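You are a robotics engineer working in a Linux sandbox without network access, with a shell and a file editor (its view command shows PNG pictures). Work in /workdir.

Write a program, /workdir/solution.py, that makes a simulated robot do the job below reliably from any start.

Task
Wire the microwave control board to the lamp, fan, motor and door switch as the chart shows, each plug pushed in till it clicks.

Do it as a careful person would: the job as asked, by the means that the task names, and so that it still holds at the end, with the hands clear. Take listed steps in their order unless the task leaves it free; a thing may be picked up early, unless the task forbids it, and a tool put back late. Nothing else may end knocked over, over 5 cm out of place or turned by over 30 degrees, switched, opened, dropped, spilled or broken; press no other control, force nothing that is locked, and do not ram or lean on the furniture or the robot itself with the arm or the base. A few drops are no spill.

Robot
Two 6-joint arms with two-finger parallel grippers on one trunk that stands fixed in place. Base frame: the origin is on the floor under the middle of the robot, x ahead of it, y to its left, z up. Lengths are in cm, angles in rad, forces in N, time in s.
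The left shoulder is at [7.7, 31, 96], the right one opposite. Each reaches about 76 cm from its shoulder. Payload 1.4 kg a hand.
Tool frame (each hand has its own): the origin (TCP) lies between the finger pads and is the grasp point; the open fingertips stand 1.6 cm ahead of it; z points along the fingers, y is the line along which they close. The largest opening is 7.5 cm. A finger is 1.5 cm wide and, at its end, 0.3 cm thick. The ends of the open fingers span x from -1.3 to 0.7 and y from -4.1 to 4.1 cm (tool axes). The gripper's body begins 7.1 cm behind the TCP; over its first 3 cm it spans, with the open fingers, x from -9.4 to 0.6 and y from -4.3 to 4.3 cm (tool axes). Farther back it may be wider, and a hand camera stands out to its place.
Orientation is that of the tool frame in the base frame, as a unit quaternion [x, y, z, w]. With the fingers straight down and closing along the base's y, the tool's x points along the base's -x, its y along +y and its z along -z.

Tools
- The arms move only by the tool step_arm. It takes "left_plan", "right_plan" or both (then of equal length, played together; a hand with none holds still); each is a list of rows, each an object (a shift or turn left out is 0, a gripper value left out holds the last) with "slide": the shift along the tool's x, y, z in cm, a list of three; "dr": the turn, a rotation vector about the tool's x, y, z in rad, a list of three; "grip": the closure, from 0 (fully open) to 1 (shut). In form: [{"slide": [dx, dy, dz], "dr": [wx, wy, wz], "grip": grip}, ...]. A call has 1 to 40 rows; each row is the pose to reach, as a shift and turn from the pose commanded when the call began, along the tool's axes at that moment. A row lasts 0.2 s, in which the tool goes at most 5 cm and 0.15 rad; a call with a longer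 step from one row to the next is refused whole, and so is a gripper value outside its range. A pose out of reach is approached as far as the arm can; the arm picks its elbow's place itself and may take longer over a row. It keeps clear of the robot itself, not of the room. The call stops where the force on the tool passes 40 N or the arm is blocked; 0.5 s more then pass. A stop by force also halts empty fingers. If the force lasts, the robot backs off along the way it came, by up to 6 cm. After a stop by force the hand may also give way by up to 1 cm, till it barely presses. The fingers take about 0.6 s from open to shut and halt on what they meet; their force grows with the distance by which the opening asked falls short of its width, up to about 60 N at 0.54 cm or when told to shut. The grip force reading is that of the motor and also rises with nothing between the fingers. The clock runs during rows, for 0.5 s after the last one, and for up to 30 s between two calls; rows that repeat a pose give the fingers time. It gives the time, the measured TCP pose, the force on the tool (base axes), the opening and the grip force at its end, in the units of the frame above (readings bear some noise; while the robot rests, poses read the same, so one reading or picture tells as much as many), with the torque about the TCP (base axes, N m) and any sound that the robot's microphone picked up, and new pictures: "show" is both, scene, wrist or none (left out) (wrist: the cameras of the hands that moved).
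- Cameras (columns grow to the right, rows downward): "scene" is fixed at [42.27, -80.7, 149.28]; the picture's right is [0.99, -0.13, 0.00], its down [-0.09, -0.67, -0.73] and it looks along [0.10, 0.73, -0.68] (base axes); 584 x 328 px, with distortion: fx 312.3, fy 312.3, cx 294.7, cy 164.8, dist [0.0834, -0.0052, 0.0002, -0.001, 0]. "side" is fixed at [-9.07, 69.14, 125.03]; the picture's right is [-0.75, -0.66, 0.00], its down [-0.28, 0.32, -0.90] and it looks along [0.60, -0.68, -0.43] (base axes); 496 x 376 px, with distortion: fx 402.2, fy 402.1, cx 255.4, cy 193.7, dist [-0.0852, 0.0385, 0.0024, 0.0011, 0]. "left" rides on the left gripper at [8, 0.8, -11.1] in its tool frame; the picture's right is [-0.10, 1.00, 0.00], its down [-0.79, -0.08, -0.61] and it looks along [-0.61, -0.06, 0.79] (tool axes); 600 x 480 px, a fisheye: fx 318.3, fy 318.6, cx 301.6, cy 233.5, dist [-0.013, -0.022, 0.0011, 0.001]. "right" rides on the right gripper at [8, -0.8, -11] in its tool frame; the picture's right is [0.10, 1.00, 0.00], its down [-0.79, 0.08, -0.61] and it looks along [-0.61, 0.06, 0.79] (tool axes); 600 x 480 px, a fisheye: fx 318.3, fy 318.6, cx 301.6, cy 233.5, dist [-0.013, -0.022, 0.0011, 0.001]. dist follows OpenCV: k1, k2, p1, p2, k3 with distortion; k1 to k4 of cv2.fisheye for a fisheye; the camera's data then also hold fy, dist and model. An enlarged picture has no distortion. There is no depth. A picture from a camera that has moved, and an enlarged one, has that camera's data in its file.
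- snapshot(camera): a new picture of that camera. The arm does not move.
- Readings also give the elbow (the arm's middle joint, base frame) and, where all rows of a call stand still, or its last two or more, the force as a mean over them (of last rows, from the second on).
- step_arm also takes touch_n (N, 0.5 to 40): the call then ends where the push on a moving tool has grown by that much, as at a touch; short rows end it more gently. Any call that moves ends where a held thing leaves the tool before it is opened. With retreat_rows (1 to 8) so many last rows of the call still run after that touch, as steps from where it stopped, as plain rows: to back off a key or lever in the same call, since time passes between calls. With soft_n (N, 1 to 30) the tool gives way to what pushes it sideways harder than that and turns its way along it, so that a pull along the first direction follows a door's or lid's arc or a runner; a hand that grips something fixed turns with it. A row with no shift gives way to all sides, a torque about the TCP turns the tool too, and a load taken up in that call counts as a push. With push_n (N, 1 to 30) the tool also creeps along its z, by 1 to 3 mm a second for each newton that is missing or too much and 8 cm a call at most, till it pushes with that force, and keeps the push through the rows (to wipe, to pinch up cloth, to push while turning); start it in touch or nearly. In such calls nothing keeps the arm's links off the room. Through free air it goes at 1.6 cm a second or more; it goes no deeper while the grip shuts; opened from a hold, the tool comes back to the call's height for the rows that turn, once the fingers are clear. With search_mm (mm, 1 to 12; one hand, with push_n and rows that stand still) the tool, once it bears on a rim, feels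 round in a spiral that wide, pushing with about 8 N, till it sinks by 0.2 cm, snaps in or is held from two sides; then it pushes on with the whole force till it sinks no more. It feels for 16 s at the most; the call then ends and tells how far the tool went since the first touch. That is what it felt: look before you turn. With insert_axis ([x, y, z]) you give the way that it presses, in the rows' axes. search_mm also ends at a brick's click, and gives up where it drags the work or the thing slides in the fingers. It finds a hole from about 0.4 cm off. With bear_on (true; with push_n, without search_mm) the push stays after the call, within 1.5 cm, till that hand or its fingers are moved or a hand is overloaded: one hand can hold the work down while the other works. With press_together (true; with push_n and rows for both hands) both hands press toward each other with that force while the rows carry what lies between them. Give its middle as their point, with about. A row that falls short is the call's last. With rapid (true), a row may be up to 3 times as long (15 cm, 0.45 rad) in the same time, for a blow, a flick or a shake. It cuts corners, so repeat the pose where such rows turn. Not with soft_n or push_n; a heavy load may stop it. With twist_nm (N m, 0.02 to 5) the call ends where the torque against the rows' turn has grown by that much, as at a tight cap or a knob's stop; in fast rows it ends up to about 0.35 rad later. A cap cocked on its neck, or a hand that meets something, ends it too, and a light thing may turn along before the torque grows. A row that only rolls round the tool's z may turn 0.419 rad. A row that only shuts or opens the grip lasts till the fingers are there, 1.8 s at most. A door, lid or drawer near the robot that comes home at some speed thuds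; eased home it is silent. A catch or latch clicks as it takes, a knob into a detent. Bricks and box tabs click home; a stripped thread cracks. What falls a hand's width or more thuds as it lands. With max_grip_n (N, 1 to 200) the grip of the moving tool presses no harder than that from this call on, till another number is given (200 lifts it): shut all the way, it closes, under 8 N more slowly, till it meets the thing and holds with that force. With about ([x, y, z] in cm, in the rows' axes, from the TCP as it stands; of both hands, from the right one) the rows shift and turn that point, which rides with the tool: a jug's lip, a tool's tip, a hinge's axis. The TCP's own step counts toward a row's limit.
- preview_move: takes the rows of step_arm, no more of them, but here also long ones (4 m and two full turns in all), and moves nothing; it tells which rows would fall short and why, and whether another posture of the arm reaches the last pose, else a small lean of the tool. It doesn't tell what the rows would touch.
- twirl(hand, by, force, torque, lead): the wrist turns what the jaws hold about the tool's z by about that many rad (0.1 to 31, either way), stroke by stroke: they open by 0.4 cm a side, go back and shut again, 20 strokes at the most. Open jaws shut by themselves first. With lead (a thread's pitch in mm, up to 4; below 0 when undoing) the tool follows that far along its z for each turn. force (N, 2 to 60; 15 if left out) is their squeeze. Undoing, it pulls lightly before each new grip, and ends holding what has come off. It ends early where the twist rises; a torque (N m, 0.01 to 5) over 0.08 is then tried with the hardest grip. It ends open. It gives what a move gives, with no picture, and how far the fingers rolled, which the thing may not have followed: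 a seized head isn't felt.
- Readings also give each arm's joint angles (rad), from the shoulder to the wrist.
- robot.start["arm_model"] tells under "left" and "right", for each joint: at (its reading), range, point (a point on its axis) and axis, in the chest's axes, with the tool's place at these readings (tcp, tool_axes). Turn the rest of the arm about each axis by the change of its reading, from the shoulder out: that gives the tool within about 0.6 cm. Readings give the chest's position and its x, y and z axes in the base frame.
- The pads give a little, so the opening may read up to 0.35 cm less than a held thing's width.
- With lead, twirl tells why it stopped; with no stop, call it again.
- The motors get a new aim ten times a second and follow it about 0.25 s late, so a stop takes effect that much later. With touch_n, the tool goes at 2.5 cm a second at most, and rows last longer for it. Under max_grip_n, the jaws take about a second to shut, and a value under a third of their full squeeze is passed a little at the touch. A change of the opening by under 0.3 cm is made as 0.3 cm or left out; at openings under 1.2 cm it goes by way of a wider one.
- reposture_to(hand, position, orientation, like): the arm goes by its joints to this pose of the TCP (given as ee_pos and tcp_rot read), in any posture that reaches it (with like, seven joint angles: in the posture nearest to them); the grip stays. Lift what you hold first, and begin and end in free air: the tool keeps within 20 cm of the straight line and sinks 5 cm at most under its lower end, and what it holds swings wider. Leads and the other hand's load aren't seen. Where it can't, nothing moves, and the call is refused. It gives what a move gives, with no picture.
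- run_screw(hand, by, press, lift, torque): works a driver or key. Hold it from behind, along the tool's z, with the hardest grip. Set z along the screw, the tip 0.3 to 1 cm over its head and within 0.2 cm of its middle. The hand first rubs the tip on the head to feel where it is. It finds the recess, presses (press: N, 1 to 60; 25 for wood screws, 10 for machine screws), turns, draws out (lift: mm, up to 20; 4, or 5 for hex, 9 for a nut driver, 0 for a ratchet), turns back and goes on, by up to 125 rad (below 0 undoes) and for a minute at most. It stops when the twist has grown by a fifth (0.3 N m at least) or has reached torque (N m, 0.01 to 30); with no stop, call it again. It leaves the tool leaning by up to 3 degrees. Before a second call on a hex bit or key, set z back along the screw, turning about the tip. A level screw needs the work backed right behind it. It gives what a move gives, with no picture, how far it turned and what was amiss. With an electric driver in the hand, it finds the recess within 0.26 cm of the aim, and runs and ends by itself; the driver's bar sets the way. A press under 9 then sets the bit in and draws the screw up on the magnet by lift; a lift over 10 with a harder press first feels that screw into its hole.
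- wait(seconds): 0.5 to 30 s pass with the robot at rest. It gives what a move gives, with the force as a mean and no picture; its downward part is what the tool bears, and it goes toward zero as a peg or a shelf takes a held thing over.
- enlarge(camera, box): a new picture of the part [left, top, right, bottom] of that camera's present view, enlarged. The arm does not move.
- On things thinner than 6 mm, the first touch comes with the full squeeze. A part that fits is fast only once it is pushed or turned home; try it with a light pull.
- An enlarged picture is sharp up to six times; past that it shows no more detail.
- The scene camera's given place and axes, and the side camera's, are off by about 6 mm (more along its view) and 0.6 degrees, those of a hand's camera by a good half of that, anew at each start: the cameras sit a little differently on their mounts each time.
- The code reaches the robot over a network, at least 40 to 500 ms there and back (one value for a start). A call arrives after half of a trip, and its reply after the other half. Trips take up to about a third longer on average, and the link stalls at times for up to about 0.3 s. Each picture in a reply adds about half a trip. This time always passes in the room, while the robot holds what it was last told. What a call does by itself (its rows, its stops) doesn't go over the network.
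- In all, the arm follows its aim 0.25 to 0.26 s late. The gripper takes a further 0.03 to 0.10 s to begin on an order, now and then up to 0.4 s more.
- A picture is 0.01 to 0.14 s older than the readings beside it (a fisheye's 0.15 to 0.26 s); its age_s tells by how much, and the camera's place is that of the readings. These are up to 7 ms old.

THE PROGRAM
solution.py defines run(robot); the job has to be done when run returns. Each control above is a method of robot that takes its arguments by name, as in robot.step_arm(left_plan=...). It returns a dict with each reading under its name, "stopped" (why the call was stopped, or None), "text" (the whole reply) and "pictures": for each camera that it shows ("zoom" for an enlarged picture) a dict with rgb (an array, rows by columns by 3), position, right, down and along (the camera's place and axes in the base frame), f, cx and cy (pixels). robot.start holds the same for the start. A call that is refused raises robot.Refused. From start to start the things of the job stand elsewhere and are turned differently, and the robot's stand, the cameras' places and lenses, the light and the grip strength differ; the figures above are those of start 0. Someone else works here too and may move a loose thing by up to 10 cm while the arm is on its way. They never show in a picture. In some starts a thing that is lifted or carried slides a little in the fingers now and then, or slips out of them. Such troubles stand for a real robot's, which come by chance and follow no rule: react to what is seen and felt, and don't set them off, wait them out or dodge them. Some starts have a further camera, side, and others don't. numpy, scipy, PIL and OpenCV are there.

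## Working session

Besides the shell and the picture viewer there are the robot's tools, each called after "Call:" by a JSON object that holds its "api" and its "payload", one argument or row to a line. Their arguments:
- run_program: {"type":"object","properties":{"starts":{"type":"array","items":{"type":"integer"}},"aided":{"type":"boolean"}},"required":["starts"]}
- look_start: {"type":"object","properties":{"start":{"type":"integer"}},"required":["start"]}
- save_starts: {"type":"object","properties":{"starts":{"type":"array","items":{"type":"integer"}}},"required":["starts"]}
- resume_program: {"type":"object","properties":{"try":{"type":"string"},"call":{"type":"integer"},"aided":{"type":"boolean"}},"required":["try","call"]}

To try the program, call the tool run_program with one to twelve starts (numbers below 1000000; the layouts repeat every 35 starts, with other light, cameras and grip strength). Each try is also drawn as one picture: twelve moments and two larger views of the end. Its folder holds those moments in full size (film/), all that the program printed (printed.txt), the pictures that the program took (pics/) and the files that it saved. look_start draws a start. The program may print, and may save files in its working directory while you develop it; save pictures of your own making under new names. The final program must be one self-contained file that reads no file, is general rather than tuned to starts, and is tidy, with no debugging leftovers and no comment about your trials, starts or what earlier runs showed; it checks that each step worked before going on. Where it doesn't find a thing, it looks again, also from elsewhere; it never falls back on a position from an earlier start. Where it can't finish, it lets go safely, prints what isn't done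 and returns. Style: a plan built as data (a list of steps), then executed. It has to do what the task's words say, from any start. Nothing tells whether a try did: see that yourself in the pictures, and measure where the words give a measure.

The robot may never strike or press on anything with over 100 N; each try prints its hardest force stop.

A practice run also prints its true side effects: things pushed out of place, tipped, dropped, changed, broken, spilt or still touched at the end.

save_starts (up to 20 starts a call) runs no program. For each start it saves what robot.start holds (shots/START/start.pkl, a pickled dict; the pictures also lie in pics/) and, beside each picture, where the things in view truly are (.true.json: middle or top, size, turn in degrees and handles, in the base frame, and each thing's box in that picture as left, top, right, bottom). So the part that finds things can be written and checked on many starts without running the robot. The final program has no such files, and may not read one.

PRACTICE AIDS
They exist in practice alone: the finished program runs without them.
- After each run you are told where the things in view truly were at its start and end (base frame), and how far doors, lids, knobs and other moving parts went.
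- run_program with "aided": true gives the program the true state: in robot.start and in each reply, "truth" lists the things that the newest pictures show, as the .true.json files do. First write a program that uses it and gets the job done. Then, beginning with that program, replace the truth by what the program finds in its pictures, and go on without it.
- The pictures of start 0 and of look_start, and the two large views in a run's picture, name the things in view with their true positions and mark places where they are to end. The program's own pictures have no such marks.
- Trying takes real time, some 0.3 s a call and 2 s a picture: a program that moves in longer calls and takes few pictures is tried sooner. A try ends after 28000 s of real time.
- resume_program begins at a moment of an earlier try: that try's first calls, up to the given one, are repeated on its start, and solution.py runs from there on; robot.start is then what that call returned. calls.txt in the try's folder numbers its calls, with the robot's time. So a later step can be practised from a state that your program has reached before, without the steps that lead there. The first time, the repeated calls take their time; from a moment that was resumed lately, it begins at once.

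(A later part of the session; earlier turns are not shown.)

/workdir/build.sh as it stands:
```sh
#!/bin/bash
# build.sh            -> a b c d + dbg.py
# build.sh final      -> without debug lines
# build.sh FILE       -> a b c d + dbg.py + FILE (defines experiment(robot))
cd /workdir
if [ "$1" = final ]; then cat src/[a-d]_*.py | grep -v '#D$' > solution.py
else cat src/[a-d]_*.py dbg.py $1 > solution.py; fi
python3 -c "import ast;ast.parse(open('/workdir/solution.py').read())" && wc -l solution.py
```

```bash
cd /workdir && sed -n 1,400p src/c_job.py
```

```text
# ---------------------------------------------------------------- looking

LYING = TABLE + 0.655                              # height of the middle of a plug on the bench
HOME = 0.75                                        # how deep a plug's nose goes into its socket


def around(plug, margin=0.0):
    """The corners of a box round a plug."""
    return apply(plug, block((-2.9 - margin, 2.3 + margin), both(1.5 + margin), both(1)))


class Bench:
    """What the hand at work has seen of the rig and the harnesses."""

    def __init__(self, robot):
        self.hands = {side: Hand(robot, side) for side in ("left", "right")}
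        self.hand = None                           # the hand at work
        self.rig = None
        self.colour = None                         # of the harness being worked on
        self.held = None                           # the pose of its plug in the tool frame
        self.filled = {}                           # the colour of the plug that stands in each socket
        self.spots, self.leads = {}, {}            # by colour: where loose plugs lie, and points along the lead

    def mouth(self, socket):
        """The pose of a plug whose nose just touches that socket."""
        return self.rig @ shift(FACE - TIP, SOCKETS[socket], HOLE)

    def hidden(self, X):
        """Which points in the camera's frame lie behind the gripper, the held plug or one in a socket."""
        plugs = [inv(self.hand.camera) @ self.mouth(socket) @ shift(HOME) for socket in self.filled]
        plugs += [] if self.held is None else [inv(self.hand.mount) @ self.held]
        return np.any([self.hand.hidden(X), *(PLUG_HULL.covers(T, X) for T in plugs)], axis=0)

    def in_the_open(self, places):
        """Which places are on the bench, with nothing known between them and the camera."""
        back = inv(self.hand.camera)
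        X = apply(back, places)
        return ((places[:, 0] > 26) & (places[:, 0] < 82) & (np.abs(places[:, 1]) < 66)
                & ~self.hidden(X) & ~RIG.covers(back @ self.rig, X))

    def see_rig(self):
        """Take a picture and find the rig in it afresh. Tells whether it was seen."""
        hand, T, merit = self.hand, None, 0.0
        view = hand.look()
        if self.rig is not None:
            T = best_pose(RIG, view, [inv(hand.camera) @ self.rig], 0.08, self.hidden)[0]
            T, merit = fit([(RIG, view)], T, (2, 2, 2, 0.1, 0.1, 0.1), self.hidden, reaches=(7, 5, 4, 3, 2))
        first = merit #D
        found = find_rig(view, hand.camera, self.hidden) if merit < 0.5 else (T, merit)
        if found[1] > merit + 0.08:
            T, merit = found
        unmoved = merit and self.rig is not None and norm(untwist(inv(self.rig) @ hand.camera @ T) * WEIGHTS) < 3
        if merit < (0.33 if unmoved else 0.45) or (hand.camera @ T)[2, 2] < 0.98:
            log('  no rig', round(first, 2), round(merit, 2)) #D
            return False
        self.rig = hand.learn(T, TABLE)
        log('  rig', flat(self.rig), round(first, 2), round(merit, 2), np.degrees(hand.tilt[:2]), round(hand.rise, 2)) #D
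        return True

    def places_of(self, view, colour):
        """Where on the bench the pixels of that colour lie. In a wide picture a lead is thin, and so pale."""
        v, u = np.nonzero(view.mask(colour, 0.5 if view.lens is None else 0.27))
        return on_plane(self.hand.camera, view.ray(np.c_[u, v][::1 + len(u) // 8000]), TABLE + 0.2)

    def see_bench(self):
        """Take a picture and find the rig, the loose plugs and the leads in it."""
        self.see_rig()
        for colour in COLOURS:
            spots = np.reshape(thick_spots(self.hand.view, self.hand.camera, colour, LYING), (-1, 3))
            places = thinned(self.places_of(self.hand.view, colour), 0.5)
            self.spots[colour], self.leads[colour] = spots[self.in_the_open(spots)], places[self.in_the_open(places)]

    def loose_lead(self, colour):
        """The points of a harness that are seen to hang together with its loose plugs."""
        return self.leads[colour][trace(self.leads[colour], self.spots[colour][:2]) < LEAD]

    def pinned(self, colour):
        """Whether the lead of a loose harness is lost from sight at the rig, and so runs under it."""
        back, lead, plugs = inv(self.hand.camera), self.loose_lead(colour), self.spots[colour][:2]
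        if len(plugs) == 2 and gap(plugs[1], lead[trace(lead, plugs[:1]) < 1.3 * LEAD]) < 1:
            return False
        steps = 0.7 * np.r_[np.eye(3)[:2], -np.eye(3)[:2]]
        return any(RIG.covers(back @ self.rig, apply(back, lead + step)).any() for step in steps)

    def uppermost(self, colours):
        """Of two loose harnesses that cross, the upper one; of two that touch, the one whose lead lies at the
        other's plug. None if all lie apart."""
        leads = {colour: self.loose_lead(colour) for colour in colours}
        for a, b in combinations(colours, 2):
            at_plug = {a: gap(leads[a], self.spots[b][:2]), b: gap(leads[b], self.spots[a][:2])}
            if gap(leads[a], leads[b]) < 0.8 or min(at_plug.values()) < 2.2:
                spans = cdist(leads[a], leads[b]).min(axis=1)
                view = self.hand.zoom(leads[a][spans < spans.min() + 3])
                fine = {colour: thinned(self.places_of(view, colour), 0.12) for colour in (a, b)}
                under = {a: passes_under(fine[a], fine[b]), b: passes_under(fine[b], fine[a])}
                log('  entangled', under, at_plug) #D
                return min((a, b), key=lambda colour: (under[colour], at_plug[colour]))
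        return None

    def stretches_from(self, ends):
        """Poses along the harness's lead that head for the nearest of these ends, with how far along the lead each
        lies from it and how much room the other leads and the rest of this one leave there."""
        lead, stretches = self.leads[self.colour], []
        along = trace(lead, ends)
        for T in thin_stretches(self.places_of(self.hand.view, self.colour)):
            if gap(T[:3, 3], lead[along < LEAD]) < 0.5:
                behind, here, ahead = along[cdist(apply(T, np.outer((-1, 0, 1), (1, 0, 0))), lead).argmin(axis=1)]
                room = gap(T[:3, 3], np.r_[self.other_leads(), lead[np.abs(along - here) > 4]])
                stretches.append((T @ turn(z=np.pi * (ahead > behind)), here, room))
        return stretches

    def other_leads(self):
        """Points on the bench where the other harnesses lie, or over which they hang from their sockets."""
        return np.concatenate([self.tails() * (1, 1, 0) + (0, 0, TABLE),
                               *(points for colour, points in self.leads.items() if colour != self.colour)])

    def tails(self):
        """Points along the plugs that are in and the start of their leads."""
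        return np.reshape([apply(self.mouth(socket), (-x, 0, -x * x / 40)) for socket in self.filled for x in range(7)], (-1, 3))

    def crowding(self, plug):
        """Whether something lies where the fingers would close on a plug, and whether another lead runs over it."""
        back, points = inv(self.hand.camera), np.concatenate(list(self.leads.values()))
        x, y, _ = apply(inv(upright(plug)), points[~PLUG_HULL.covers(back @ plug, apply(back, points))]).T
        beside = (np.abs(x + 0.4) < 1.6) & (np.abs(np.abs(y) - 1.6) < 0.6)
        x, y, _ = apply(inv(upright(plug)), self.other_leads()).T
        return beside.sum() > 2, ((np.abs(x - 0.3) < 2) & (np.abs(y) < 0.5)).sum() > 1

    def see_plugs(self):
        """The poses of the harness's plugs that lie on the bench in the newest picture."""
        hand, plugs = self.hand, []
        for spot in self.spots[self.colour][:4]:
            view = hand.zoom(around(level(*spot)))
            T, merit = find_plug(view, hand.camera, self.colour, spot, hand.hidden)
            log('  spot', spot, round(merit, 2), show(hand.camera @ T) if merit else '') #D
            if merit > 0.5:
                plug = pose((hand.camera @ T)[:3, :3], on_plane(hand.camera, unit(T[:3, 3]), LYING))
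                if all(apart(plug, other) > 1.2 for other in plugs):
                    plugs.append(plug)
            if len(plugs) == 2 - list(self.filled.values()).count(self.colour):
                break
        return plugs

    def see_plug(self, view, plug, sway, spread):
        """Fit a plug near that pose in an enlarged picture. Gives its pose in the camera and the fit's merit."""
        hand, model = self.hand, PLUGS[self.colour]
        T = best_pose(model, view, [inv(hand.camera) @ plug], sway, hand.hidden, 8)[0]
        return fit([(model, view)], T, spread, hand.hidden)

    def see_held(self, view):
        """Find how the plug lies in the fingers: as before, unless the picture clearly shows otherwise."""
        hand = self.hand
        T, merit = fit([(PLUGS[self.colour], view)], inv(hand.mount) @ self.held, [0.02] * 3 + [0.001] * 3, hand.hidden,
                       reaches=(3, 2))
        guesses = [self.held @ shift(-0.85) @ turn(y=slope) @ shift(0.85) for slope in (0, 0.2, -0.2, 0.4, -0.4)]
        moved = max((self.see_plug(view, hand.pose @ guess, 0.04, (0.3, 0.3, 0.3, 0.02, 0.05, 0.02))
                     for guess in guesses[:1 if merit > 0.7 else 5]), key=lambda item: item[1])
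        self.merit = f'{merit:.2f}/{moved[1]:.2f}' #D
        if moved[1] > merit + 0.12:
            T, merit = moved
        if merit < 0.6: dbg(view, [(PLUGS[self.colour], T)], 'plug', hand.hidden) #D
        if merit < 0.42 or hand.width < 1.0:
            raise Trouble("the plug is not well between the fingers")
        self.held = hand.mount @ T

    def zoom_socket(self, socket, plug):
        return self.hand.zoom(np.r_[around(plug), apply(self.mouth(socket), [[3, -2, 1], [3, 2, 1]])])

    def refine_rig(self, view):
        """Fit the rig to the newest wide picture and to an enlarged one together."""
        hand = self.hand
        T, merit = fit([(RIG, hand.view), (RIG_CLOSE, view)], inv(hand.camera) @ self.rig, (2, 2, 2, 0.1, 0.1, 0.1),
                       self.hidden, reaches=(3, 2, 2))
        self.rig = hand.learn(T, TABLE)
        self.rig_merit = merit #D

    def nose(self, socket):
        """The held plug's nose against the middle of that socket's front: depth, aside and up, then its turn."""
        return untwist(shift(-TIP) @ inv(self.mouth(socket)) @ self.hand.pose @ self.held @ shift(TIP))

    def see_nose(self, socket, known=None):
        """See the held plug and the socket in one enlarged picture. Their range comes from a wide picture as well,
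        or from knowing that one coordinate of the nose is zero: x when it touches, z when it is in the hole."""
        hand = self.hand
        if known is None and not self.see_rig():
            raise Trouble("the rig is out of sight")
        view = self.zoom_socket(socket, hand.pose @ self.held)
        self.see_held(view)
        if known is None:
            self.refine_rig(view)
            free, merit = self.nose(socket), self.rig_merit #D
        else:
            T = best_pose(RIG_CLOSE, view, [inv(hand.camera) @ self.rig], 0.04, self.hidden, 6)[0]
            T, merit = fit([(RIG_CLOSE, view)], T, (0.3, 0.3, 0.3, 0.002, 0.002, 0.002), self.hidden)
            if merit < 0.4:
                return self.see_nose(socket)
            self.rig = hand.learn(T, TABLE)
            free = self.nose(socket) #D
            ray = np.array([TIP, 0, 0]) - (inv(self.mouth(socket)) @ hand.camera)[:3, 3]
            self.rig = hand.learn(T @ shift(*ray * self.nose(socket)[known] / ray[known]), TABLE, 0)
        dbg(view, [(RIG_CLOSE, inv(hand.camera) @ self.rig), (PLUGS[self.colour], inv(hand.mount) @ self.held)], 'sock', self.hidden) #D
        log('  nose', known, show(twist(self.nose(socket))), round(free[0], 2), round(merit, 2), self.merit, 'held', show(hold(self.pitch) @ self.held)[[0, 2, 4]], truth(self, socket)) #D
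        return self.nose(socket)

    def see_socket(self, socket):
        """How deep a plug of the harness stands in that socket: None if there is none, nan if it can't be told."""
        hand, plug = self.hand, self.mouth(socket) @ shift(HOME - 0.2)
        view = self.zoom_socket(socket, plug)
        body = np.stack(np.meshgrid(np.arange(-1.2, 0.5, 0.2), (-0.4, 0, 0.4), 0.6), axis=-1).reshape(-1, 3)
        painted = sample(view.mask(self.colour), view.project(apply(inv(hand.camera) @ plug, body))[None]).mean()
        if painted < 0.4:
            log('  socket', socket, 'empty', round(painted, 2), truth(self, socket)) #D
            return None
        self.refine_rig(view)
        plug = self.mouth(socket) @ shift(HOME - 0.2)
        T, merit = self.see_plug(view, plug, 0.03, (0.3, 0.3, 0.3, 0.01, 0.01, 0.01))
        depth, aside, _ = apply(inv(self.mouth(socket)), on_plane(hand.camera, unit(T[:3, 3]), TABLE + HOLE))
        dbg(view, [(RIG_CLOSE, inv(hand.camera) @ self.rig), (PLUGS[self.colour], T)], 'seat', self.hidden) #D
        log('  socket', socket, round(depth, 2), round(aside, 2), 'painted', round(painted, 2), 'merit', round(merit, 2), round(self.rig_merit, 2), truth(self, socket)) #D
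        return depth if merit > 0.35 and abs(aside) < 0.3 and depth < HOME + 0.35 else np.nan


# ---------------------------------------------------------------- handling

# Places for a hand on its own side, as (x, y, z, yaw, pitch).
PARK = (28, 45, 97, 0, 0)
RIG_LOOKOUTS = ((40, 12, 93, 0, 0.45), (42, 4, 98, 0, 0.35), (38, 20, 97, -0.3, 0.4), (36, 8, 90, 0, 0.5))
OVERVIEW = (37, 34, 105, 0, 0.28)
LOOKOUTS = ((44, 34, 97, 0, 0.35), (36, 24, 95, 0, 0), (50, 44, 95, 0.1, 0.5), (38, 4, 95, 0, 0.1),
            (52, 24, 95, -0.1, 0.3), (36, 48, 95, 0, 0))

PITCHES = (0.44, 0.52, 0.6, 0.68)                  # forward tilts of the fingers, the best first
LOW, HIGH = TABLE + 2.8, TABLE + 6.3               # a plug is carried over loose plugs, or over those that are in
GAPE = 3.2                                         # the opening with which the fingers come down round a plug
FLAT = 1.3                                         # the opening reads more on a plug's width, less on its height
PULSES = (25, 28, 31, 31, 34, 34, 37, 40)          # N


def hold(pitch):
    """The tool's pose in the frame of a plug, with the fingertips on the ribs of its body."""
    return shift(-0.85, 0, -0.3) @ turn(y=-pitch) @ DOWN @ shift(-0.65, 0, -1.6)


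def seat(plug):
    """The frame in which to grip a plug: level, or tilted with it as far as the fingers can follow."""
    roll = (np.arctan2(plug[2, 1], plug[2, 2]) + np.pi / 2) % np.pi - np.pi / 2
    roll -= np.pi / 2 * np.sign(roll) * on_side(plug)
    slope = np.clip(-np.arcsin(plug[2, 0]), -0.2, 0.5)
    return upright(plug) @ turn(y=slope * (abs(slope) > 0.1)) @ turn(x=roll * (abs(roll) > 0.1))


def on_side(plug):
    return abs(plug[2, 1]) > 1.2 * abs(plug[2, 2])


def pinch(pitch):
    """The tool's pose in the frame of a stretch of lead, with the fingertips on the bench."""
    return shift(0.85, 0, 0.1) @ hold(pitch)


def other_side(side):
    return "right" if side == "left" else "left"


def hand_balls(sign):
    """The fingers, the room between them, the gripper's body and the camera as balls (x, y, z, radius) in the tool frame."""
    finger = ((0.25, 0.15, 1.2, 0.4), (0, 0.3, 0, 0.6), (-1, 0.3, 0, 0.5), (-0.3, 0.7, -2.5, 1.1), (-3, 0.7, -2.5, 1),
              (-1, 1.2, -5, 1.7), (-5, 1.2, -5, 1.7), (-1, 1, -9, 2.4), (-7, 1, -9, 2.4))
    return np.array([(x, side * (GAPE / 2 + y), z, r) for side in (-1, 1) for x, y, z, r in finger]
                    + [(0.25, 0, 1.2, 0.4), (-0.5, 0, -1, 1.2), (-2.5, 0, -2.5, 1.2), (8.8, 0.9 * sign, -12.1, 2.3),
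                       (5, 0, -12.1, 1), (0, 0, -15, 4.5), (0, 0, -22, 4.5)])


class Wiring(Bench):
    """The steps of the job."""

    def __init__(self, robot):
        super().__init__(robot)
        self.faults = (Trouble, robot.Refused)
        self.found = {}                            # on which side each harness lay, and how hard it is to get at
        self.laid = []                             # where the plug in work was put down so far
        self.tried, self.clicked = set(), set()    # the sockets that a plug was set on, and those where it clicked

    def use(self, hand):
        if self.hand not in (None, hand):
            self.park()
        self.hand = hand

    def go(self, x, y, z, yaw, pitch):
        """Take the open hand to a place on its own side, well above the bench."""
        hand = self.hand
        rise = [shift(z=86 - hand.pose[2, 3]) @ hand.pose] if hand.pose[2, 3] < 83 else []
        hand.move(*rise, facing(x, y * hand.sign, z, yaw * hand.sign, pitch), stride=4.0, width=OPEN, free=True)

    def park(self):
        self.go(*PARK)

    def prepare(self, side):
        """Calibrate a hand's camera on its fingertips and its readings on the rig."""
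        self.use(self.hands[side])
        for y in (14, 24, 6):
            self.go(34, y, 85, 0, 0)
            self.hand.look()
            if self.hand.calibrate():
                break
        self.seek_rig()

    def seek_rig(self):
        for lookout in RIG_LOOKOUTS:
            self.go(*lookout)
            if self.see_rig():
                return
        raise Trouble(f"the {self.hand.side} hand doesn't find the rig")

    def overlook(self, side):
        self.use(self.hands[side])
        if self.rig is None:
            self.seek_rig()
        self.go(*OVERVIEW)
        self.see_bench()

    def separate(self, side):
        """Lift the harnesses on that side apart where they cross or touch, and note where they lie."""
        for tries in range(4):
            self.overlook(side)
            here = [colour for colour in COLOURS if (self.spots[colour][:1, 1] * self.hand.sign > 0).any()]
            for colour in here:
                x, y, _ = apply(inv(self.rig), self.spots[colour][:2]).mean(axis=0)
                self.found[colour] = (side, np.hypot(x - FACE, abs(y) - 24) + 50 * self.pinned(colour))
            log('  found', self.found) #D
            self.colour = self.uppermost(here)
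            if self.colour is None or tries == 3:
                return
            self.attempt(self.hoist)

    def free(self, colour, side):
        """Draw a harness out from under the rig, if it lies there."""
        self.colour = colour
        for _ in range(5):
            self.overlook(side)
            if not self.pinned(colour):
                return
            self.attempt(self.tow)

    # -------- choosing

    def suits(self, hand, tool, own=None):
        """Whether the hand reaches this pose and there keeps off the rig and the plugs, but for those by its own."""
        balls = hand_balls(hand.sign)
        centres, radii = apply(tool, balls[:, :3]), balls[:, 3]
        plugs = [spot for spots in self.spots.values() for spot in spots if own is None or norm(spot - own[:3, 3]) > 4]
        room = cdist(np.r_[self.tails(), np.reshape(plugs, (-1, 3))], centres) - radii
        return (room > 0.7).all() and (RIG.distance(apply(inv(self.rig), centres)) > radii + 0.4).all() and hand.reaches(tool)

    def servers(self, socket):
        """The hands and pitches with which a plug can be put into that socket, the best first."""
        hands = sorted(self.hands.values(), key=lambda hand: -hand.sign * self.mouth(socket)[1, 3])
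        servers = [(hand, pitch) for pitch in PITCHES for hand in hands
                   if hand.reaches(self.mouth(socket) @ shift(1) @ hold(pitch))]
        if not servers:
            raise Trouble("the socket is out of reach")
        return servers

    def ways_on(self, plugs, socket):
        """The ways to go on, as (cost, step, plug, hand, pitch): plug it in, move it first (by its upper half, where
        the fingers would catch more) or draw it by its lead."""
        ways, servers = [], self.servers(socket)
        for plug in plugs:
            far, (crowded, covered) = apart(plug, self.mouth(socket)) / 200, self.crowding(plug)
            if crowded or covered: log('  crowded', flat(plug), covered) #D
            ways.append((2.4 + far, "drag", plug, None, None))
            for hand, pitch in product(self.hands.values(), PITCHES):
                if self.suits(hand, seat(plug) @ hold(pitch), plug):
                    cost = pitch + far + 1.5 * covered - hand.sign * plug[1, 3] / 1000
                    ways.append((cost + 1 + 0.2 * crowded, "lift" if crowded else "move", plug, hand, pitch))
                    if not on_side(plug) and not crowded and (hand, pitch) in servers:
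                        ways.append((cost, "insert", plug, hand, pitch))
        return ways

    def pinch_for(self, ends, wanted):
        """Choose where to pinch the lead, about that far along it from its ends, clear of other leads and in the
        camera's view. Gives the hand, the stretch, the tool's pose in its frame and how far along it lies."""
        options = [(abs(along - wanted) + 8 * abs(yaw) + 3 * back + 8 * pitch - 4 * min(room, 2.2) - 0.2 * abs(stretch[1, 3])
                    - min(gap(stretch[:3, 3], self.tails()), 8), stretch, turn(z=yaw + np.pi * back) @ pinch(pitch), along)
                   for stretch, along, room in self.stretches_from(ends) if 3 < along < wanted + 9 and room > 1.3
                   for yaw in np.arange(-0.9, 1, 0.3) for back in (0, 1) for pitch in (0.15, 0.3, *PITCHES)]
        for _, stretch, grasp, along in sorted(options, key=lambda option: option[0]):
            hand = self.hands["left" if stretch[1, 3] > 0 else "right"]
            back = inv(shift(z=1.2) @ stretch @ grasp @ hand.mount)
            sight = apply(back @ stretch, block(both(1), both(1.5), both(0)))
            if not RIG.covers(back @ self.rig, sight).any() and self.suits(hand, stretch @ grasp):
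                return hand, stretch, grasp, along
        raise Trouble("the lead is out of reach")

    def free_place(self, plug, socket, tail, landings):
        """A clear place on the bench for the plug, with room for that much lead behind it, from which it can be put
        into the socket; and the tool's poses there, by one of the landings (lists of poses against the place).
        A place where it lay before is shunned, since the lead may tip it over there again."""
```

```bash
cd /workdir && sed -n 401,780p src/c_job.py
```

```text
        others, servers = self.other_leads(), self.servers(socket)
        anchors = [self.mouth(k) for k, colour in self.filled.items() if colour == self.colour]
        options = []
        for x, y, yaw in product(np.arange(36, 62, 2.0), np.arange(-50, 51, 2.0), (0, -0.35, 0.35, -0.8, 0.8, -1.3, 1.3)):
            place = level(x, y, LYING, heading(self.rig) + yaw)
            line = apply(place, np.outer(np.linspace(2, -tail, 6), (1, 0, 0)))
            if line[-1, 0] > 33 and all(apart(place, a) < 25 for a in anchors) and RIG.distance(apply(inv(self.rig), line)).min() > 3.5:
                again = sum(max(0, 6 - apart(place, old) - 6 * abs(heading(place) - heading(old))) for old in self.laid)
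                cost = (1.3 * apart(place, plug) + apart(place, self.mouth(socket)) + 12 * abs(yaw) + 3 * again
                        + 60 / (0.5 + min(gap(line[:4], others), 7)))
                options += [(cost + 15 * i, place, landing) for i, landing in enumerate(landings)]
        for _, place, landing in sorted(options, key=lambda option: option[0]):
            if (all(self.suits(self.hand, place @ tool, plug) for tool in landing[::-1])
                    and any(self.suits(hand, place @ shift(1.5) @ hold(pitch), plug) for hand, pitch in servers[:3])):
                self.laid.append(place)
                return place, [place @ tool for tool in landing]
        raise Trouble("there is no free place for the plug")

    def clear_place(self, stretch, grasp, span):
        """Where to put a pinched stretch down so that the harness, trailing that far behind it, lies clear of the
        rig and of the other leads; and the direction in which it trails."""
        others, plugs, options = self.other_leads(), self.spots[self.colour][:2].mean(axis=0), []
        for x, y in product(np.arange(35, 64, 2.0), np.arange(-56, 57, 2.0)):
            place = level(x, y, stretch[2, 3], heading(stretch))
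            behind = (plugs - place[:3, 3]) * (1, 1, 0)
            if norm(behind) > span - 1:
                line = place[:3, 3] + np.outer(np.linspace(0, span + 1, 12), unit(behind))
                way = np.linspace(place[:3, 3], plugs, 20)
                room = min(gap(line, others), RIG.distance(apply(inv(self.rig), way)).min() + 1, 6)
                options.append((apart(place, stretch) + 8 * np.arctan2(behind[1], behind[0]) ** 2 - 7 * room, place, unit(behind)))
        for _, place, behind in sorted(options, key=lambda option: option[0]):
            if self.suits(self.hand, place @ grasp):
                return place, behind
        raise Trouble("there is no free place for the harness")

    # -------- moving plugs

    def survey(self, side):
        """Look for the harness's loose plugs from one place after another, first where one was last put down.
        If none is found, end where most of its lead shows."""
        tour, seen = [(name, lookout) for name in (side, other_side(side)) for lookout in LOOKOUTS], []
        if self.laid:
            x, y, _ = self.laid[-1][:3, 3]
            tour.insert(0, (self.hand.side, (min(x - 6, 46), max(y * self.hand.sign, 2), 93, 0, 0.15)))
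        for name, lookout in tour:
            self.use(self.hands[name])
            self.go(*lookout)
            self.see_bench()
            plugs = self.see_plugs()
            if plugs:
                return plugs
            seen.append(len(self.leads[self.colour]))
        name, lookout = tour[np.argmax(seen)]
        self.use(self.hands[name])
        self.go(*lookout)
        self.see_bench()
        return []

    def pick(self, plug, pitch, shallow=False):
        """Come down on a plug by sight and close the fingers on it; if shallow, on its upper half only."""
        hand, frame, grasp = self.hand, seat(plug), shift(z=0.35 * shallow) @ hold(pitch)
        self.pitch = pitch #D
        hand.move(frame @ shift(z=9) @ grasp, width=GAPE - 0.7 * (shallow or abs(frame[2, 1]) > 0.3), free=True)
        for up, sway in ((4, 0.1), (1.2, 0.05), (0, 0.04), (0, 0.04), (0, 0.04)):
            hand.settle(frame @ shift(z=up) @ grasp, 0.3 if up else 0.12)
            view = hand.zoom(around(plug, 0.2 + 0.4 * up))
            T, merit = self.see_plug(view, plug, sway, (1, 1, 1, 0.05, 0.05, 0.1))
            for spot in thick_spots(view, hand.camera, self.colour, plug[2, 3]) if merit < 0.6 else ():
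                if norm(spot - plug[:3, 3]) < 3.5:
                    found = find_plug(view, hand.camera, self.colour, spot, hand.hidden, heading(plug) + np.array([-0.2, 0, 0.2]))
                    T, merit = max((T, merit), found, key=lambda item: item[1])
            if merit < 0.7: dbg(view, [(PLUGS[self.colour], T)], 'plug', hand.hidden) #D
            if merit < 0.45:
                raise Trouble("the plug isn't where it was")
            hand.learn(T, plug[2, 3], 0)
            plug = hand.camera @ T
            swing = norm(rotvec(frame[:3, :3].T @ seat(plug)[:3, :3]))
            frame = seat(plug) if swing < 0.6 else upright(plug) @ inv(upright(frame)) @ frame
            miss = grasp @ inv(hand.pose) @ frame
            log('  down', up, flat(plug), tilt(plug), 'miss', show(miss), round(merit, 2), hand.nudges) #D
            if not up and (np.abs(miss[:3, 3]) < (0.25, 0.4, 0.17)).all():
                break
        if norm(miss[:3, 3]) > 0.8:
            raise Trouble("the hand doesn't get down to the plug")
        hand.grip(0)
        slope = np.arcsin(frame[:3, 2] @ plug[:3, 0])
        self.held = inv(grasp) @ shift(miss[0, 3], 0, miss[2, 3]) @ turn(y=rotvec(miss[:3, :3])[1] - slope * (abs(slope) > 0.1))
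        log('  gripped', hand.width) #D
        if not 1.0 < hand.width < 1.65:
            raise Trouble("the fingers didn't close on the plug")

    def way_round(self, start, end):
        """Poses on the bench that lead from the start closely round the rig's corners to the end."""
        ends = apply(inv(self.rig), [start[:3, 3], end[:3, 3]])[:, :2]
        out = 26.5 * np.sign(max(ends[:, 1], key=abs))
        front, back = (FACE - 4, out), (9, out)

        def cost(corners):
            points = np.array([ends[0], *corners, ends[1]])
            x, y = np.linspace(points[:-1], points[1:], 30).T
            inside = np.min([x - front[0], back[0] - x, abs(out) - np.abs(y)], axis=0).clip(0)
            return norm(np.diff(points, axis=0), axis=1) @ (1 + 20 * inside.mean(axis=1))

        corners = [self.rig @ shift(*corner) for corner in min([(), (front,), (back,), (back, front)], key=cost)]
        return [level(*T[:2, 3], LYING, heading(T)) for T in (start, *corners, end)]

    def carry(self, goal):
        """Take the held plug round the rig to over a pose. It goes low, which keeps the harness flat, unless there
        are plugs to pass. With its other end in, it goes high, so that the lead sweeps nothing along."""
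        hand = self.hand
        start, *way = self.way_round(hand.pose @ self.held, goal)
        ends = sorted(apply(inv(self.rig), [start[:3, 3], goal[:3, 3]])[:, 1])
        second = self.colour in self.filled.values()
        height = HIGH if second or any(ends[0] - 5 < SOCKETS[k] < ends[1] + 5 for k in self.filled) else LOW
        rising = blend(start, way[0], 0.3 if second or len(way) == 1 else 0.6)
        stops = [(start, LOW), *((T, height + 4 * second) for T in (rising, *way)), (goal, max(height, goal[2, 3] + 0.8))]
        hand.move(*(shift(z=z - T[2, 3]) @ T @ inv(self.held) for T, z in stops))

    def let_go(self):
        hand = self.hand
        hand.play([hand.q] * 2)
        hand.grip(2.6)
        self.held = None
        hand.move(hand.pose @ shift(z=-2), shift(z=4) @ hand.pose @ shift(z=-2), stride=1.5)

    def lay(self, socket):
        """Put the held plug down at a better place. One that lay on its side is first rolled right over in the air,
        the way it leaned, so that the twist that stays in its lead helps it to fall flat."""
        hand, plug = self.hand, self.hand.pose @ self.held
        sense = np.sign(plug[2, 1]) if abs(plug[2, 1]) > 0.1 else (-1) ** len(self.laid)
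        stages = [[(2.5, 0), (0.1, 0)]]
        if hand.width < FLAT:
            stages = [[(6, 0.3 * s), (6, 1.52 * s), (4, 1.08 * s), (0.8, 1.08 * s)] for s in (sense, -sense)]
        landings = [[shift(z=z) @ turn(x=roll) @ inv(self.held) for z, roll in stage] for stage in stages]
        place, (*way, down) = self.free_place(plug, socket, 3, landings)
        log('  lay', flat(place), tilt(down @ self.held)[0]) #D
        self.carry(place)
        hand.move(*way)
        hand.settle(down, 0.25)
        self.let_go()

    def pinch_lead(self, stretch, grasp):
        """Come down on a stretch of the lead by sight and close the fingers on it. Gives where it was."""
        hand = self.hand
        hand.move(shift(z=9) @ stretch @ grasp, width=2.4, free=True)
        for up in (3.5, 1.2):
            hand.settle(shift(z=up) @ stretch @ grasp, 0.25)
            seen = [T for T in thin_stretches(self.places_of(hand.zoom(around(stretch, 1)), self.colour))
                    if apart(T, stretch) < 2.5 and abs(T[:3, 0] @ stretch[:3, 0]) > 0.7]
            if not seen:
                raise Trouble("the lead isn't where it was")
            nearest = min(seen, key=lambda T: apart(T, stretch))
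            stretch = level(*(nearest @ shift((inv(nearest) @ stretch)[0, 3]))[:3, 3], heading(stretch))
            log('  lead', up, flat(stretch)) #D
        for up in (0.1, -0.35, -0.75, -1.1):
            hand.move(shift(z=up) @ stretch @ grasp, stride=0.7)
            if hand.force[2] > 6:
                break
        hand.grip(0)
        log('  pinched', up, hand.width, show(inv(stretch @ grasp) @ hand.pose)[:3], hand.force); hand.look() #D
        if hand.width > 0.6:
            raise Trouble("the fingers caught more than the lead")
        return stretch

    def drag(self, plug, socket):
        """Pinch the lead near a plug that can't be picked up, and draw the plug to a better place."""
        hand, stretch, grasp, along = self.pinch_for([plug[:3, 3]], 6)
        self.use(hand)
        goal, _ = self.free_place(plug, socket, along, [[shift(-along) @ grasp]])
        log('  drag', hand.side, flat(stretch), show(grasp @ inv(pinch(0)))[3:], 'to', flat(goal), round(along, 1)) #D
        stretch = self.pinch_lead(stretch, grasp)
        way = [shift(z=2.2) @ T for T in self.way_round(stretch, goal @ shift(4 - along))] + [goal @ shift(-along, 0, 0.4)]
        hand.move(*(T @ grasp for T in way), stride=1.5)
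        log('  dragged', hand.width, show(inv(way[-1] @ grasp) @ hand.pose)[:3], hand.force); hand.look() #D
        self.let_go()

    def hoist(self):
        """Pinch the lead far from its plugs, lift it till it hangs free and lay it down where it is clear."""
        plugs = self.spots[self.colour][:2]
        hand, stretch, grasp, along = self.pinch_for(plugs, LEAD / 2)
        self.use(hand)
        goal, behind = self.clear_place(stretch, grasp, max(along, LEAD - along) - 1.3)
        log('  hoist', self.colour, flat(stretch), show(grasp @ inv(pinch(0)))[3:], 'to', flat(goal), round(along, 1)) #D
        stretch = self.pinch_lead(stretch, grasp)
        inward = 4 * unit((plugs.mean(axis=0) - stretch[:3, 3]) * (1, 1, 0))
        hand.move(shift(z=5) @ stretch @ grasp, stride=1.5)
        for height in range(11, 24, 3):
            top = shift(*inward + (0, 0, height)) @ stretch @ grasp
            hand.move(top, stride=1.5)
            log('  hoisted', height, top[:3, 3] - hand.pose[:3, 3], hand.force) #D
            if top[2, 3] - hand.pose[2, 3] < 0.8:
                break
        hand.look() #D
        way = [shift(*back * behind + (0, 0, up)) @ goal for back, up in ((7, 11), (2.5, 5.5), (0, 0.6))]
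        hand.move(*(T @ grasp for T in way), stride=1.5)
        log('  landed', hand.width, show(inv(way[-1] @ grasp) @ hand.pose)[:3], hand.force); hand.look() #D
        self.let_go()

    def tow(self):
        """Pinch a lead that runs under the rig and draw it out lengthwise, far past the rig's end."""
        hand, stretch, grasp, _ = self.pinch_for(self.spots[self.colour][:2], LEAD / 2)
        self.use(hand)
        x, y, z = stretch[:3, 3]
        yaw, way = heading(stretch @ grasp @ DOWN), []
        for back, out, up, share in ((0, abs(y) + 5, 2.5, 0.2), (0, max(abs(y) + 8, 52), 6, 1), (10, 57, 4, 1), (14, 57, 0.6, 1)):
            swing = share * np.clip(0.5 * hand.sign - yaw, -0.6, 0.6)
            poses = [level(max(x - back - less, 38), out * hand.sign, z + up, heading(stretch) + swing) @ grasp for less in range(16)]
            way.append(next((T for T in poses if hand.reaches(T)), poses[-1]))
        log('  tow', self.colour, flat(stretch), show(grasp @ inv(pinch(0)))[3:], [T[:2, 3].round() for T in way], round(_, 1)) #D
        self.pinch_lead(stretch, grasp)
        hand.move(*way[:2], stride=1.5)
        log('  towed', hand.width, way[1][:3, 3] - hand.pose[:3, 3], hand.force); hand.look() #D
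        hand.move(*way[2:], stride=1.5)
        log('  towed', hand.width, way[-1][:3, 3] - hand.pose[:3, 3], hand.force); hand.look() #D
        self.let_go()

    # -------- plugging in

    def press_home(self, socket):
        """Push the plug in by short, ever firmer pulses, keeping it square, till it clicks. Bearing down keeps the
        rig from sliding. Tells whether the nose stands in the hole."""
        hand, clicks, lean = self.hand, self.hand.clicks, np.zeros(3)
        for forward in PULSES:
            depth, aside, up, *slant = self.nose(socket)
            lean = np.clip(lean - 0.5 * np.array(slant), -0.06, 0.06)
            square = self.mouth(socket) @ shift(TIP + depth) @ turn(*lean) @ shift(-TIP)
            force = forward * self.rig[:3, :3] @ (1, -aside, -0.35 - abs(SOCKETS[socket]) / 70 - up)
            hand.push(hand.nearest(square @ inv(self.held), hand.q), [0.6 * force, force, force, 0.6 * force, 6 * self.rig[:3, 0]])
            log('  pulse', forward, np.degrees(lean).round(1), heard(hand.reply), show(twist(self.nose(socket)))) #D
            if hand.clicks > clicks:
                self.clicked.add(socket)
                return True
            if abs(self.nose(socket)[2]) > 1.2:
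                self.see_nose(socket)
                return False
            depth, aside, up = self.see_nose(socket, 2)[:3]
            if not -0.2 < depth < HOME + 0.35 or abs(aside) > 0.25 or abs(up) > 0.4:
                return False
        return True

    def insert(self, socket, pitch):
        """Bring the held plug to the socket, set it on till it is seen to stand in the hole, and push it home."""
        hand, offset = self.hand, np.zeros(2)
        hand.move(shift(z=2) @ hand.pose)
        self.see_held(hand.zoom(around(hand.pose @ self.held)))
        log('  held', show(hold(pitch) @ self.held), hand.width, self.merit) #D
        self.carry(self.mouth(socket) @ shift(-4.5))
        for short in (1.3, 0.5):
            self.see_nose(socket)
            slid = untwist(hold(pitch) @ self.held)
            if slid[0] < -0.45 or norm(slid[:3]) > 0.8 or abs(slid[4]) > 0.25:
                raise Trouble("the plug has slid in the fingers")
            hand.settle(self.mouth(socket) @ shift(-short) @ inv(self.held), 0.2 * short, self.rig[:3, 0])
        self.see_nose(socket)
        self.tried.add(socket)
        for _ in range(8):
            axis = self.rig[:3, 0]
            hand.settle(self.mouth(socket) @ shift(-0.2, *offset) @ inv(self.held), 0.07, axis)
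            log(' peck', offset, hand.nudges, self.nose(socket)[:3]) #D
            hand.push(hand.q, [force * axis for force in (1, 1, 2, 2, 4, 4)])
            miss = self.see_nose(socket, 0)[1:3] - (0, 0.04)
            if norm(miss) < 0.27 and self.press_home(socket):
                return self.let_go()
            hand.push(hand.q, [2 * axis, 0 * axis])
            hand.move(*(self.mouth(socket) @ shift(-0.7, *at) @ inv(self.held) for at in (self.nose(socket)[1:3], offset)), stride=0.5)
            offset = np.clip(offset - 0.5 * miss, -0.3, 0.3)
        raise Trouble("the plug doesn't find the hole")

    def push_again(self, socket, depth):
        """Take a fresh hold of a plug that stands half in, and push it home."""
        hand, pitch = self.servers(socket)[0]
        if hand is not self.hand:
            self.use(hand)
            depth = self.inspect(socket) or depth
        self.pick(self.mouth(socket) @ shift(depth), pitch)
        try:
            self.see_nose(socket)
            self.press_home(socket)
        finally:
            self.let_go()

    def inspect(self, socket):
        """Look how deep a plug of the harness stands in the socket, if need be from several sides."""
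        x, y, _ = self.mouth(socket)[:3, 3]
        if not self.hand.reaches(facing(x - 6, y, 86, 0, 0.3)):
            self.use(self.servers(socket)[0][0])
        self.filled[socket], depth = self.colour, np.nan
        for back, aside, z in ((6, 0, 86), (3, 4, 88), (8, -4, 85), (0, 0, 90)):
            self.go(x - back, y * self.hand.sign + aside, z, 0, 0.3)
            if self.see_rig():
                depth = self.see_socket(socket)
                if depth is None:
                    del self.filled[socket]
                    self.clicked.discard(socket)
                if depth is None or not np.isnan(depth):
                    return depth
        if socket not in self.clicked:
            raise Trouble("the socket can't be seen well")
        return HOME

    def stray_end(self):
        """Where the lead is last seen on its way to a plug that isn't on the open bench."""
        lead = self.leads[self.colour]
        anchors = [self.mouth(k)[:3, 3] for k, colour in self.filled.items() if colour == self.colour]
        traces = [trace(lead, [start]) for start in anchors or lead[np.argsort(lead[:, 0])][::12]]
        along = max(traces, key=lambda along: (along < LEAD).sum(), default=np.zeros(0))
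        if (along < LEAD).sum() < 10:
            raise Trouble("the harness is not in sight")
        return level(*lead[np.where(along < LEAD, along, 0).argmax()])

    def fetch(self, socket, side, failed):
        """Find the harness's loose plugs and take the best way on, shunning those that failed on them before."""
        def cost(way):
            alike = [old for old in failed if old[1] == way[1] and apart(old[2], way[2]) < 1.5]
            return way[0] + sum(0.45 + 0.2 * (old[3:] == way[3:]) for old in alike)

        plugs = self.survey(side)
        if not plugs:
            return self.drag(self.stray_end(), socket)
        way = min(self.ways_on(plugs, socket), key=cost)
        _, step, plug, hand, pitch = way
        log(' take', step, hand and hand.side, flat(plug), tilt(plug), pitch) #D
        failed.append(way)
        if step == "drag":
            return self.drag(plug, socket)
        self.use(hand)
        self.pick(plug, pitch, step == "lift")
        if step == "insert" and hand.width > FLAT:
            return self.insert(socket, pitch)
        self.lay(socket)

    def put_back(self, socket):
        """Draw a plug that is still held in the air back from the rig and lay it on the bench."""
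        hand = self.hand
        if self.held is not None and hand.width > 0.9 and (hand.pose @ self.held)[2, 3] > LYING + 1:
            hand.move(hand.pose @ self.held @ shift(-4) @ inv(self.held), stride=1.5)
            self.lay(socket)

    def drop_off(self):
        """Lower what the hand still holds to the bench, open the fingers and raise them."""
        hand = self.hand
        if hand.width < 1.75 and hand.pose[2, 3] > TABLE + 4 and RIG.distance(apply(inv(self.rig), hand.pose[:3, 3:].T)) > 3:
            hand.move(shift(z=TABLE + 2.5 - hand.pose[2, 3]) @ hand.pose, stride=1.5)
        if hand.pose[2, 3] < 84 or hand.width < 2:
            self.let_go()

    def attempt(self, step, *arguments, socket=None):
        """Run a step and give its result. If it fails, say so and leave the hand empty and free."""
        try:
            return step(*arguments)
        except self.faults as fault:
            print(f"{self.colour} harness: {fault}")
        for remedy in (lambda: self.put_back(socket), self.drop_off):
            try:
                remedy()
            except self.faults as fault:
                print("while letting go:", fault)
        self.held = None

    def advance(self, socket, side, failed):
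        """Do the next thing that the socket needs. Tells whether its plug was seen to be home."""
        depth = self.inspect(socket) if socket in self.tried else None
        if depth is None:
            self.tried.discard(socket)
            self.fetch(socket, side, failed)
        elif depth < HOME - (0.3 if socket in self.clicked else 0.1):
            self.push_again(socket, depth)
        else:
            return True
        return False

    def connect(self, colour, socket, side):
        """See to it that a plug of that colour is home in that socket."""
        self.colour, self.laid, failed = colour, [], []
        if not any(self.attempt(self.advance, socket, side, failed, socket=socket) for _ in range(16)):
            raise Trouble(f"the {colour} plug is not home in socket {socket + 1} from the left")
```

```bash
cd /workdir && sed -i "s/\\\\|entangled\\\\|crowded\\\\|resync\\\\| drag \\\\|pinched/\\\\| drag \\\\| tow /" lg.sh && cat lg.sh && rm -f STOP && ./build.sh && python3 names.py | head
```

```text
#!/bin/bash
# lg.sh RUN : short log (one line per connect with events)
for d in /workdir/runs/$1*; do echo "## $(basename $d): pecks $(grep -c ' peck' $d/log.txt) pulses $(grep -c ' pulse' $d/log.txt) snaps $(grep ' pulse.*snap' $d/log.txt | awk '{printf $3" "}')"
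grep '====\|!!\|\*\*\| take \| hoist \| drag \| tow \|END\|no rig\|Error\|  lay\|empty' $d/log.txt | sed -E "s/'colour': //;s/'socket': //;s/, 'side'.*//;s/connect \{//;s/ +/ /g;s/\[ /[/g;s/ \]/]/g;s/\. / /g;s/\.\]/]/g;s/'//g; s/(take [a-zN]+ [a-zA-Z]+) \[([-0-9]+)[.0-9]* ([-0-9]+)[.0-9]* ([-0-9]+)[.0-9]*\] \[([-0-9]+)[.0-9]* ([-0-9]+)[.0-9]*\]/\1(\2,\3,\4;\5,\6)/;s/take //;s/ plug:/:/;s/END.*\} /END /" | cut -c1-110 | awk '/====/{if(l!~/====[^|]*$/ && l!~/====[^|]*\| *[0-9]+ insert[^|]*$/)print l; l=$0; next}{l=l" |"$0}END{print l}' | sed 's/==== //'; done
1585 solution.py
unused local ball in block
unused local middle in block
unused local half in block
unused local T in misses
unused local image in best_pose
unused local roll in find_plug
unused local slope in find_plug
unused local count in find_rig
unused local x in find_rig
unused local y in find_rig
```

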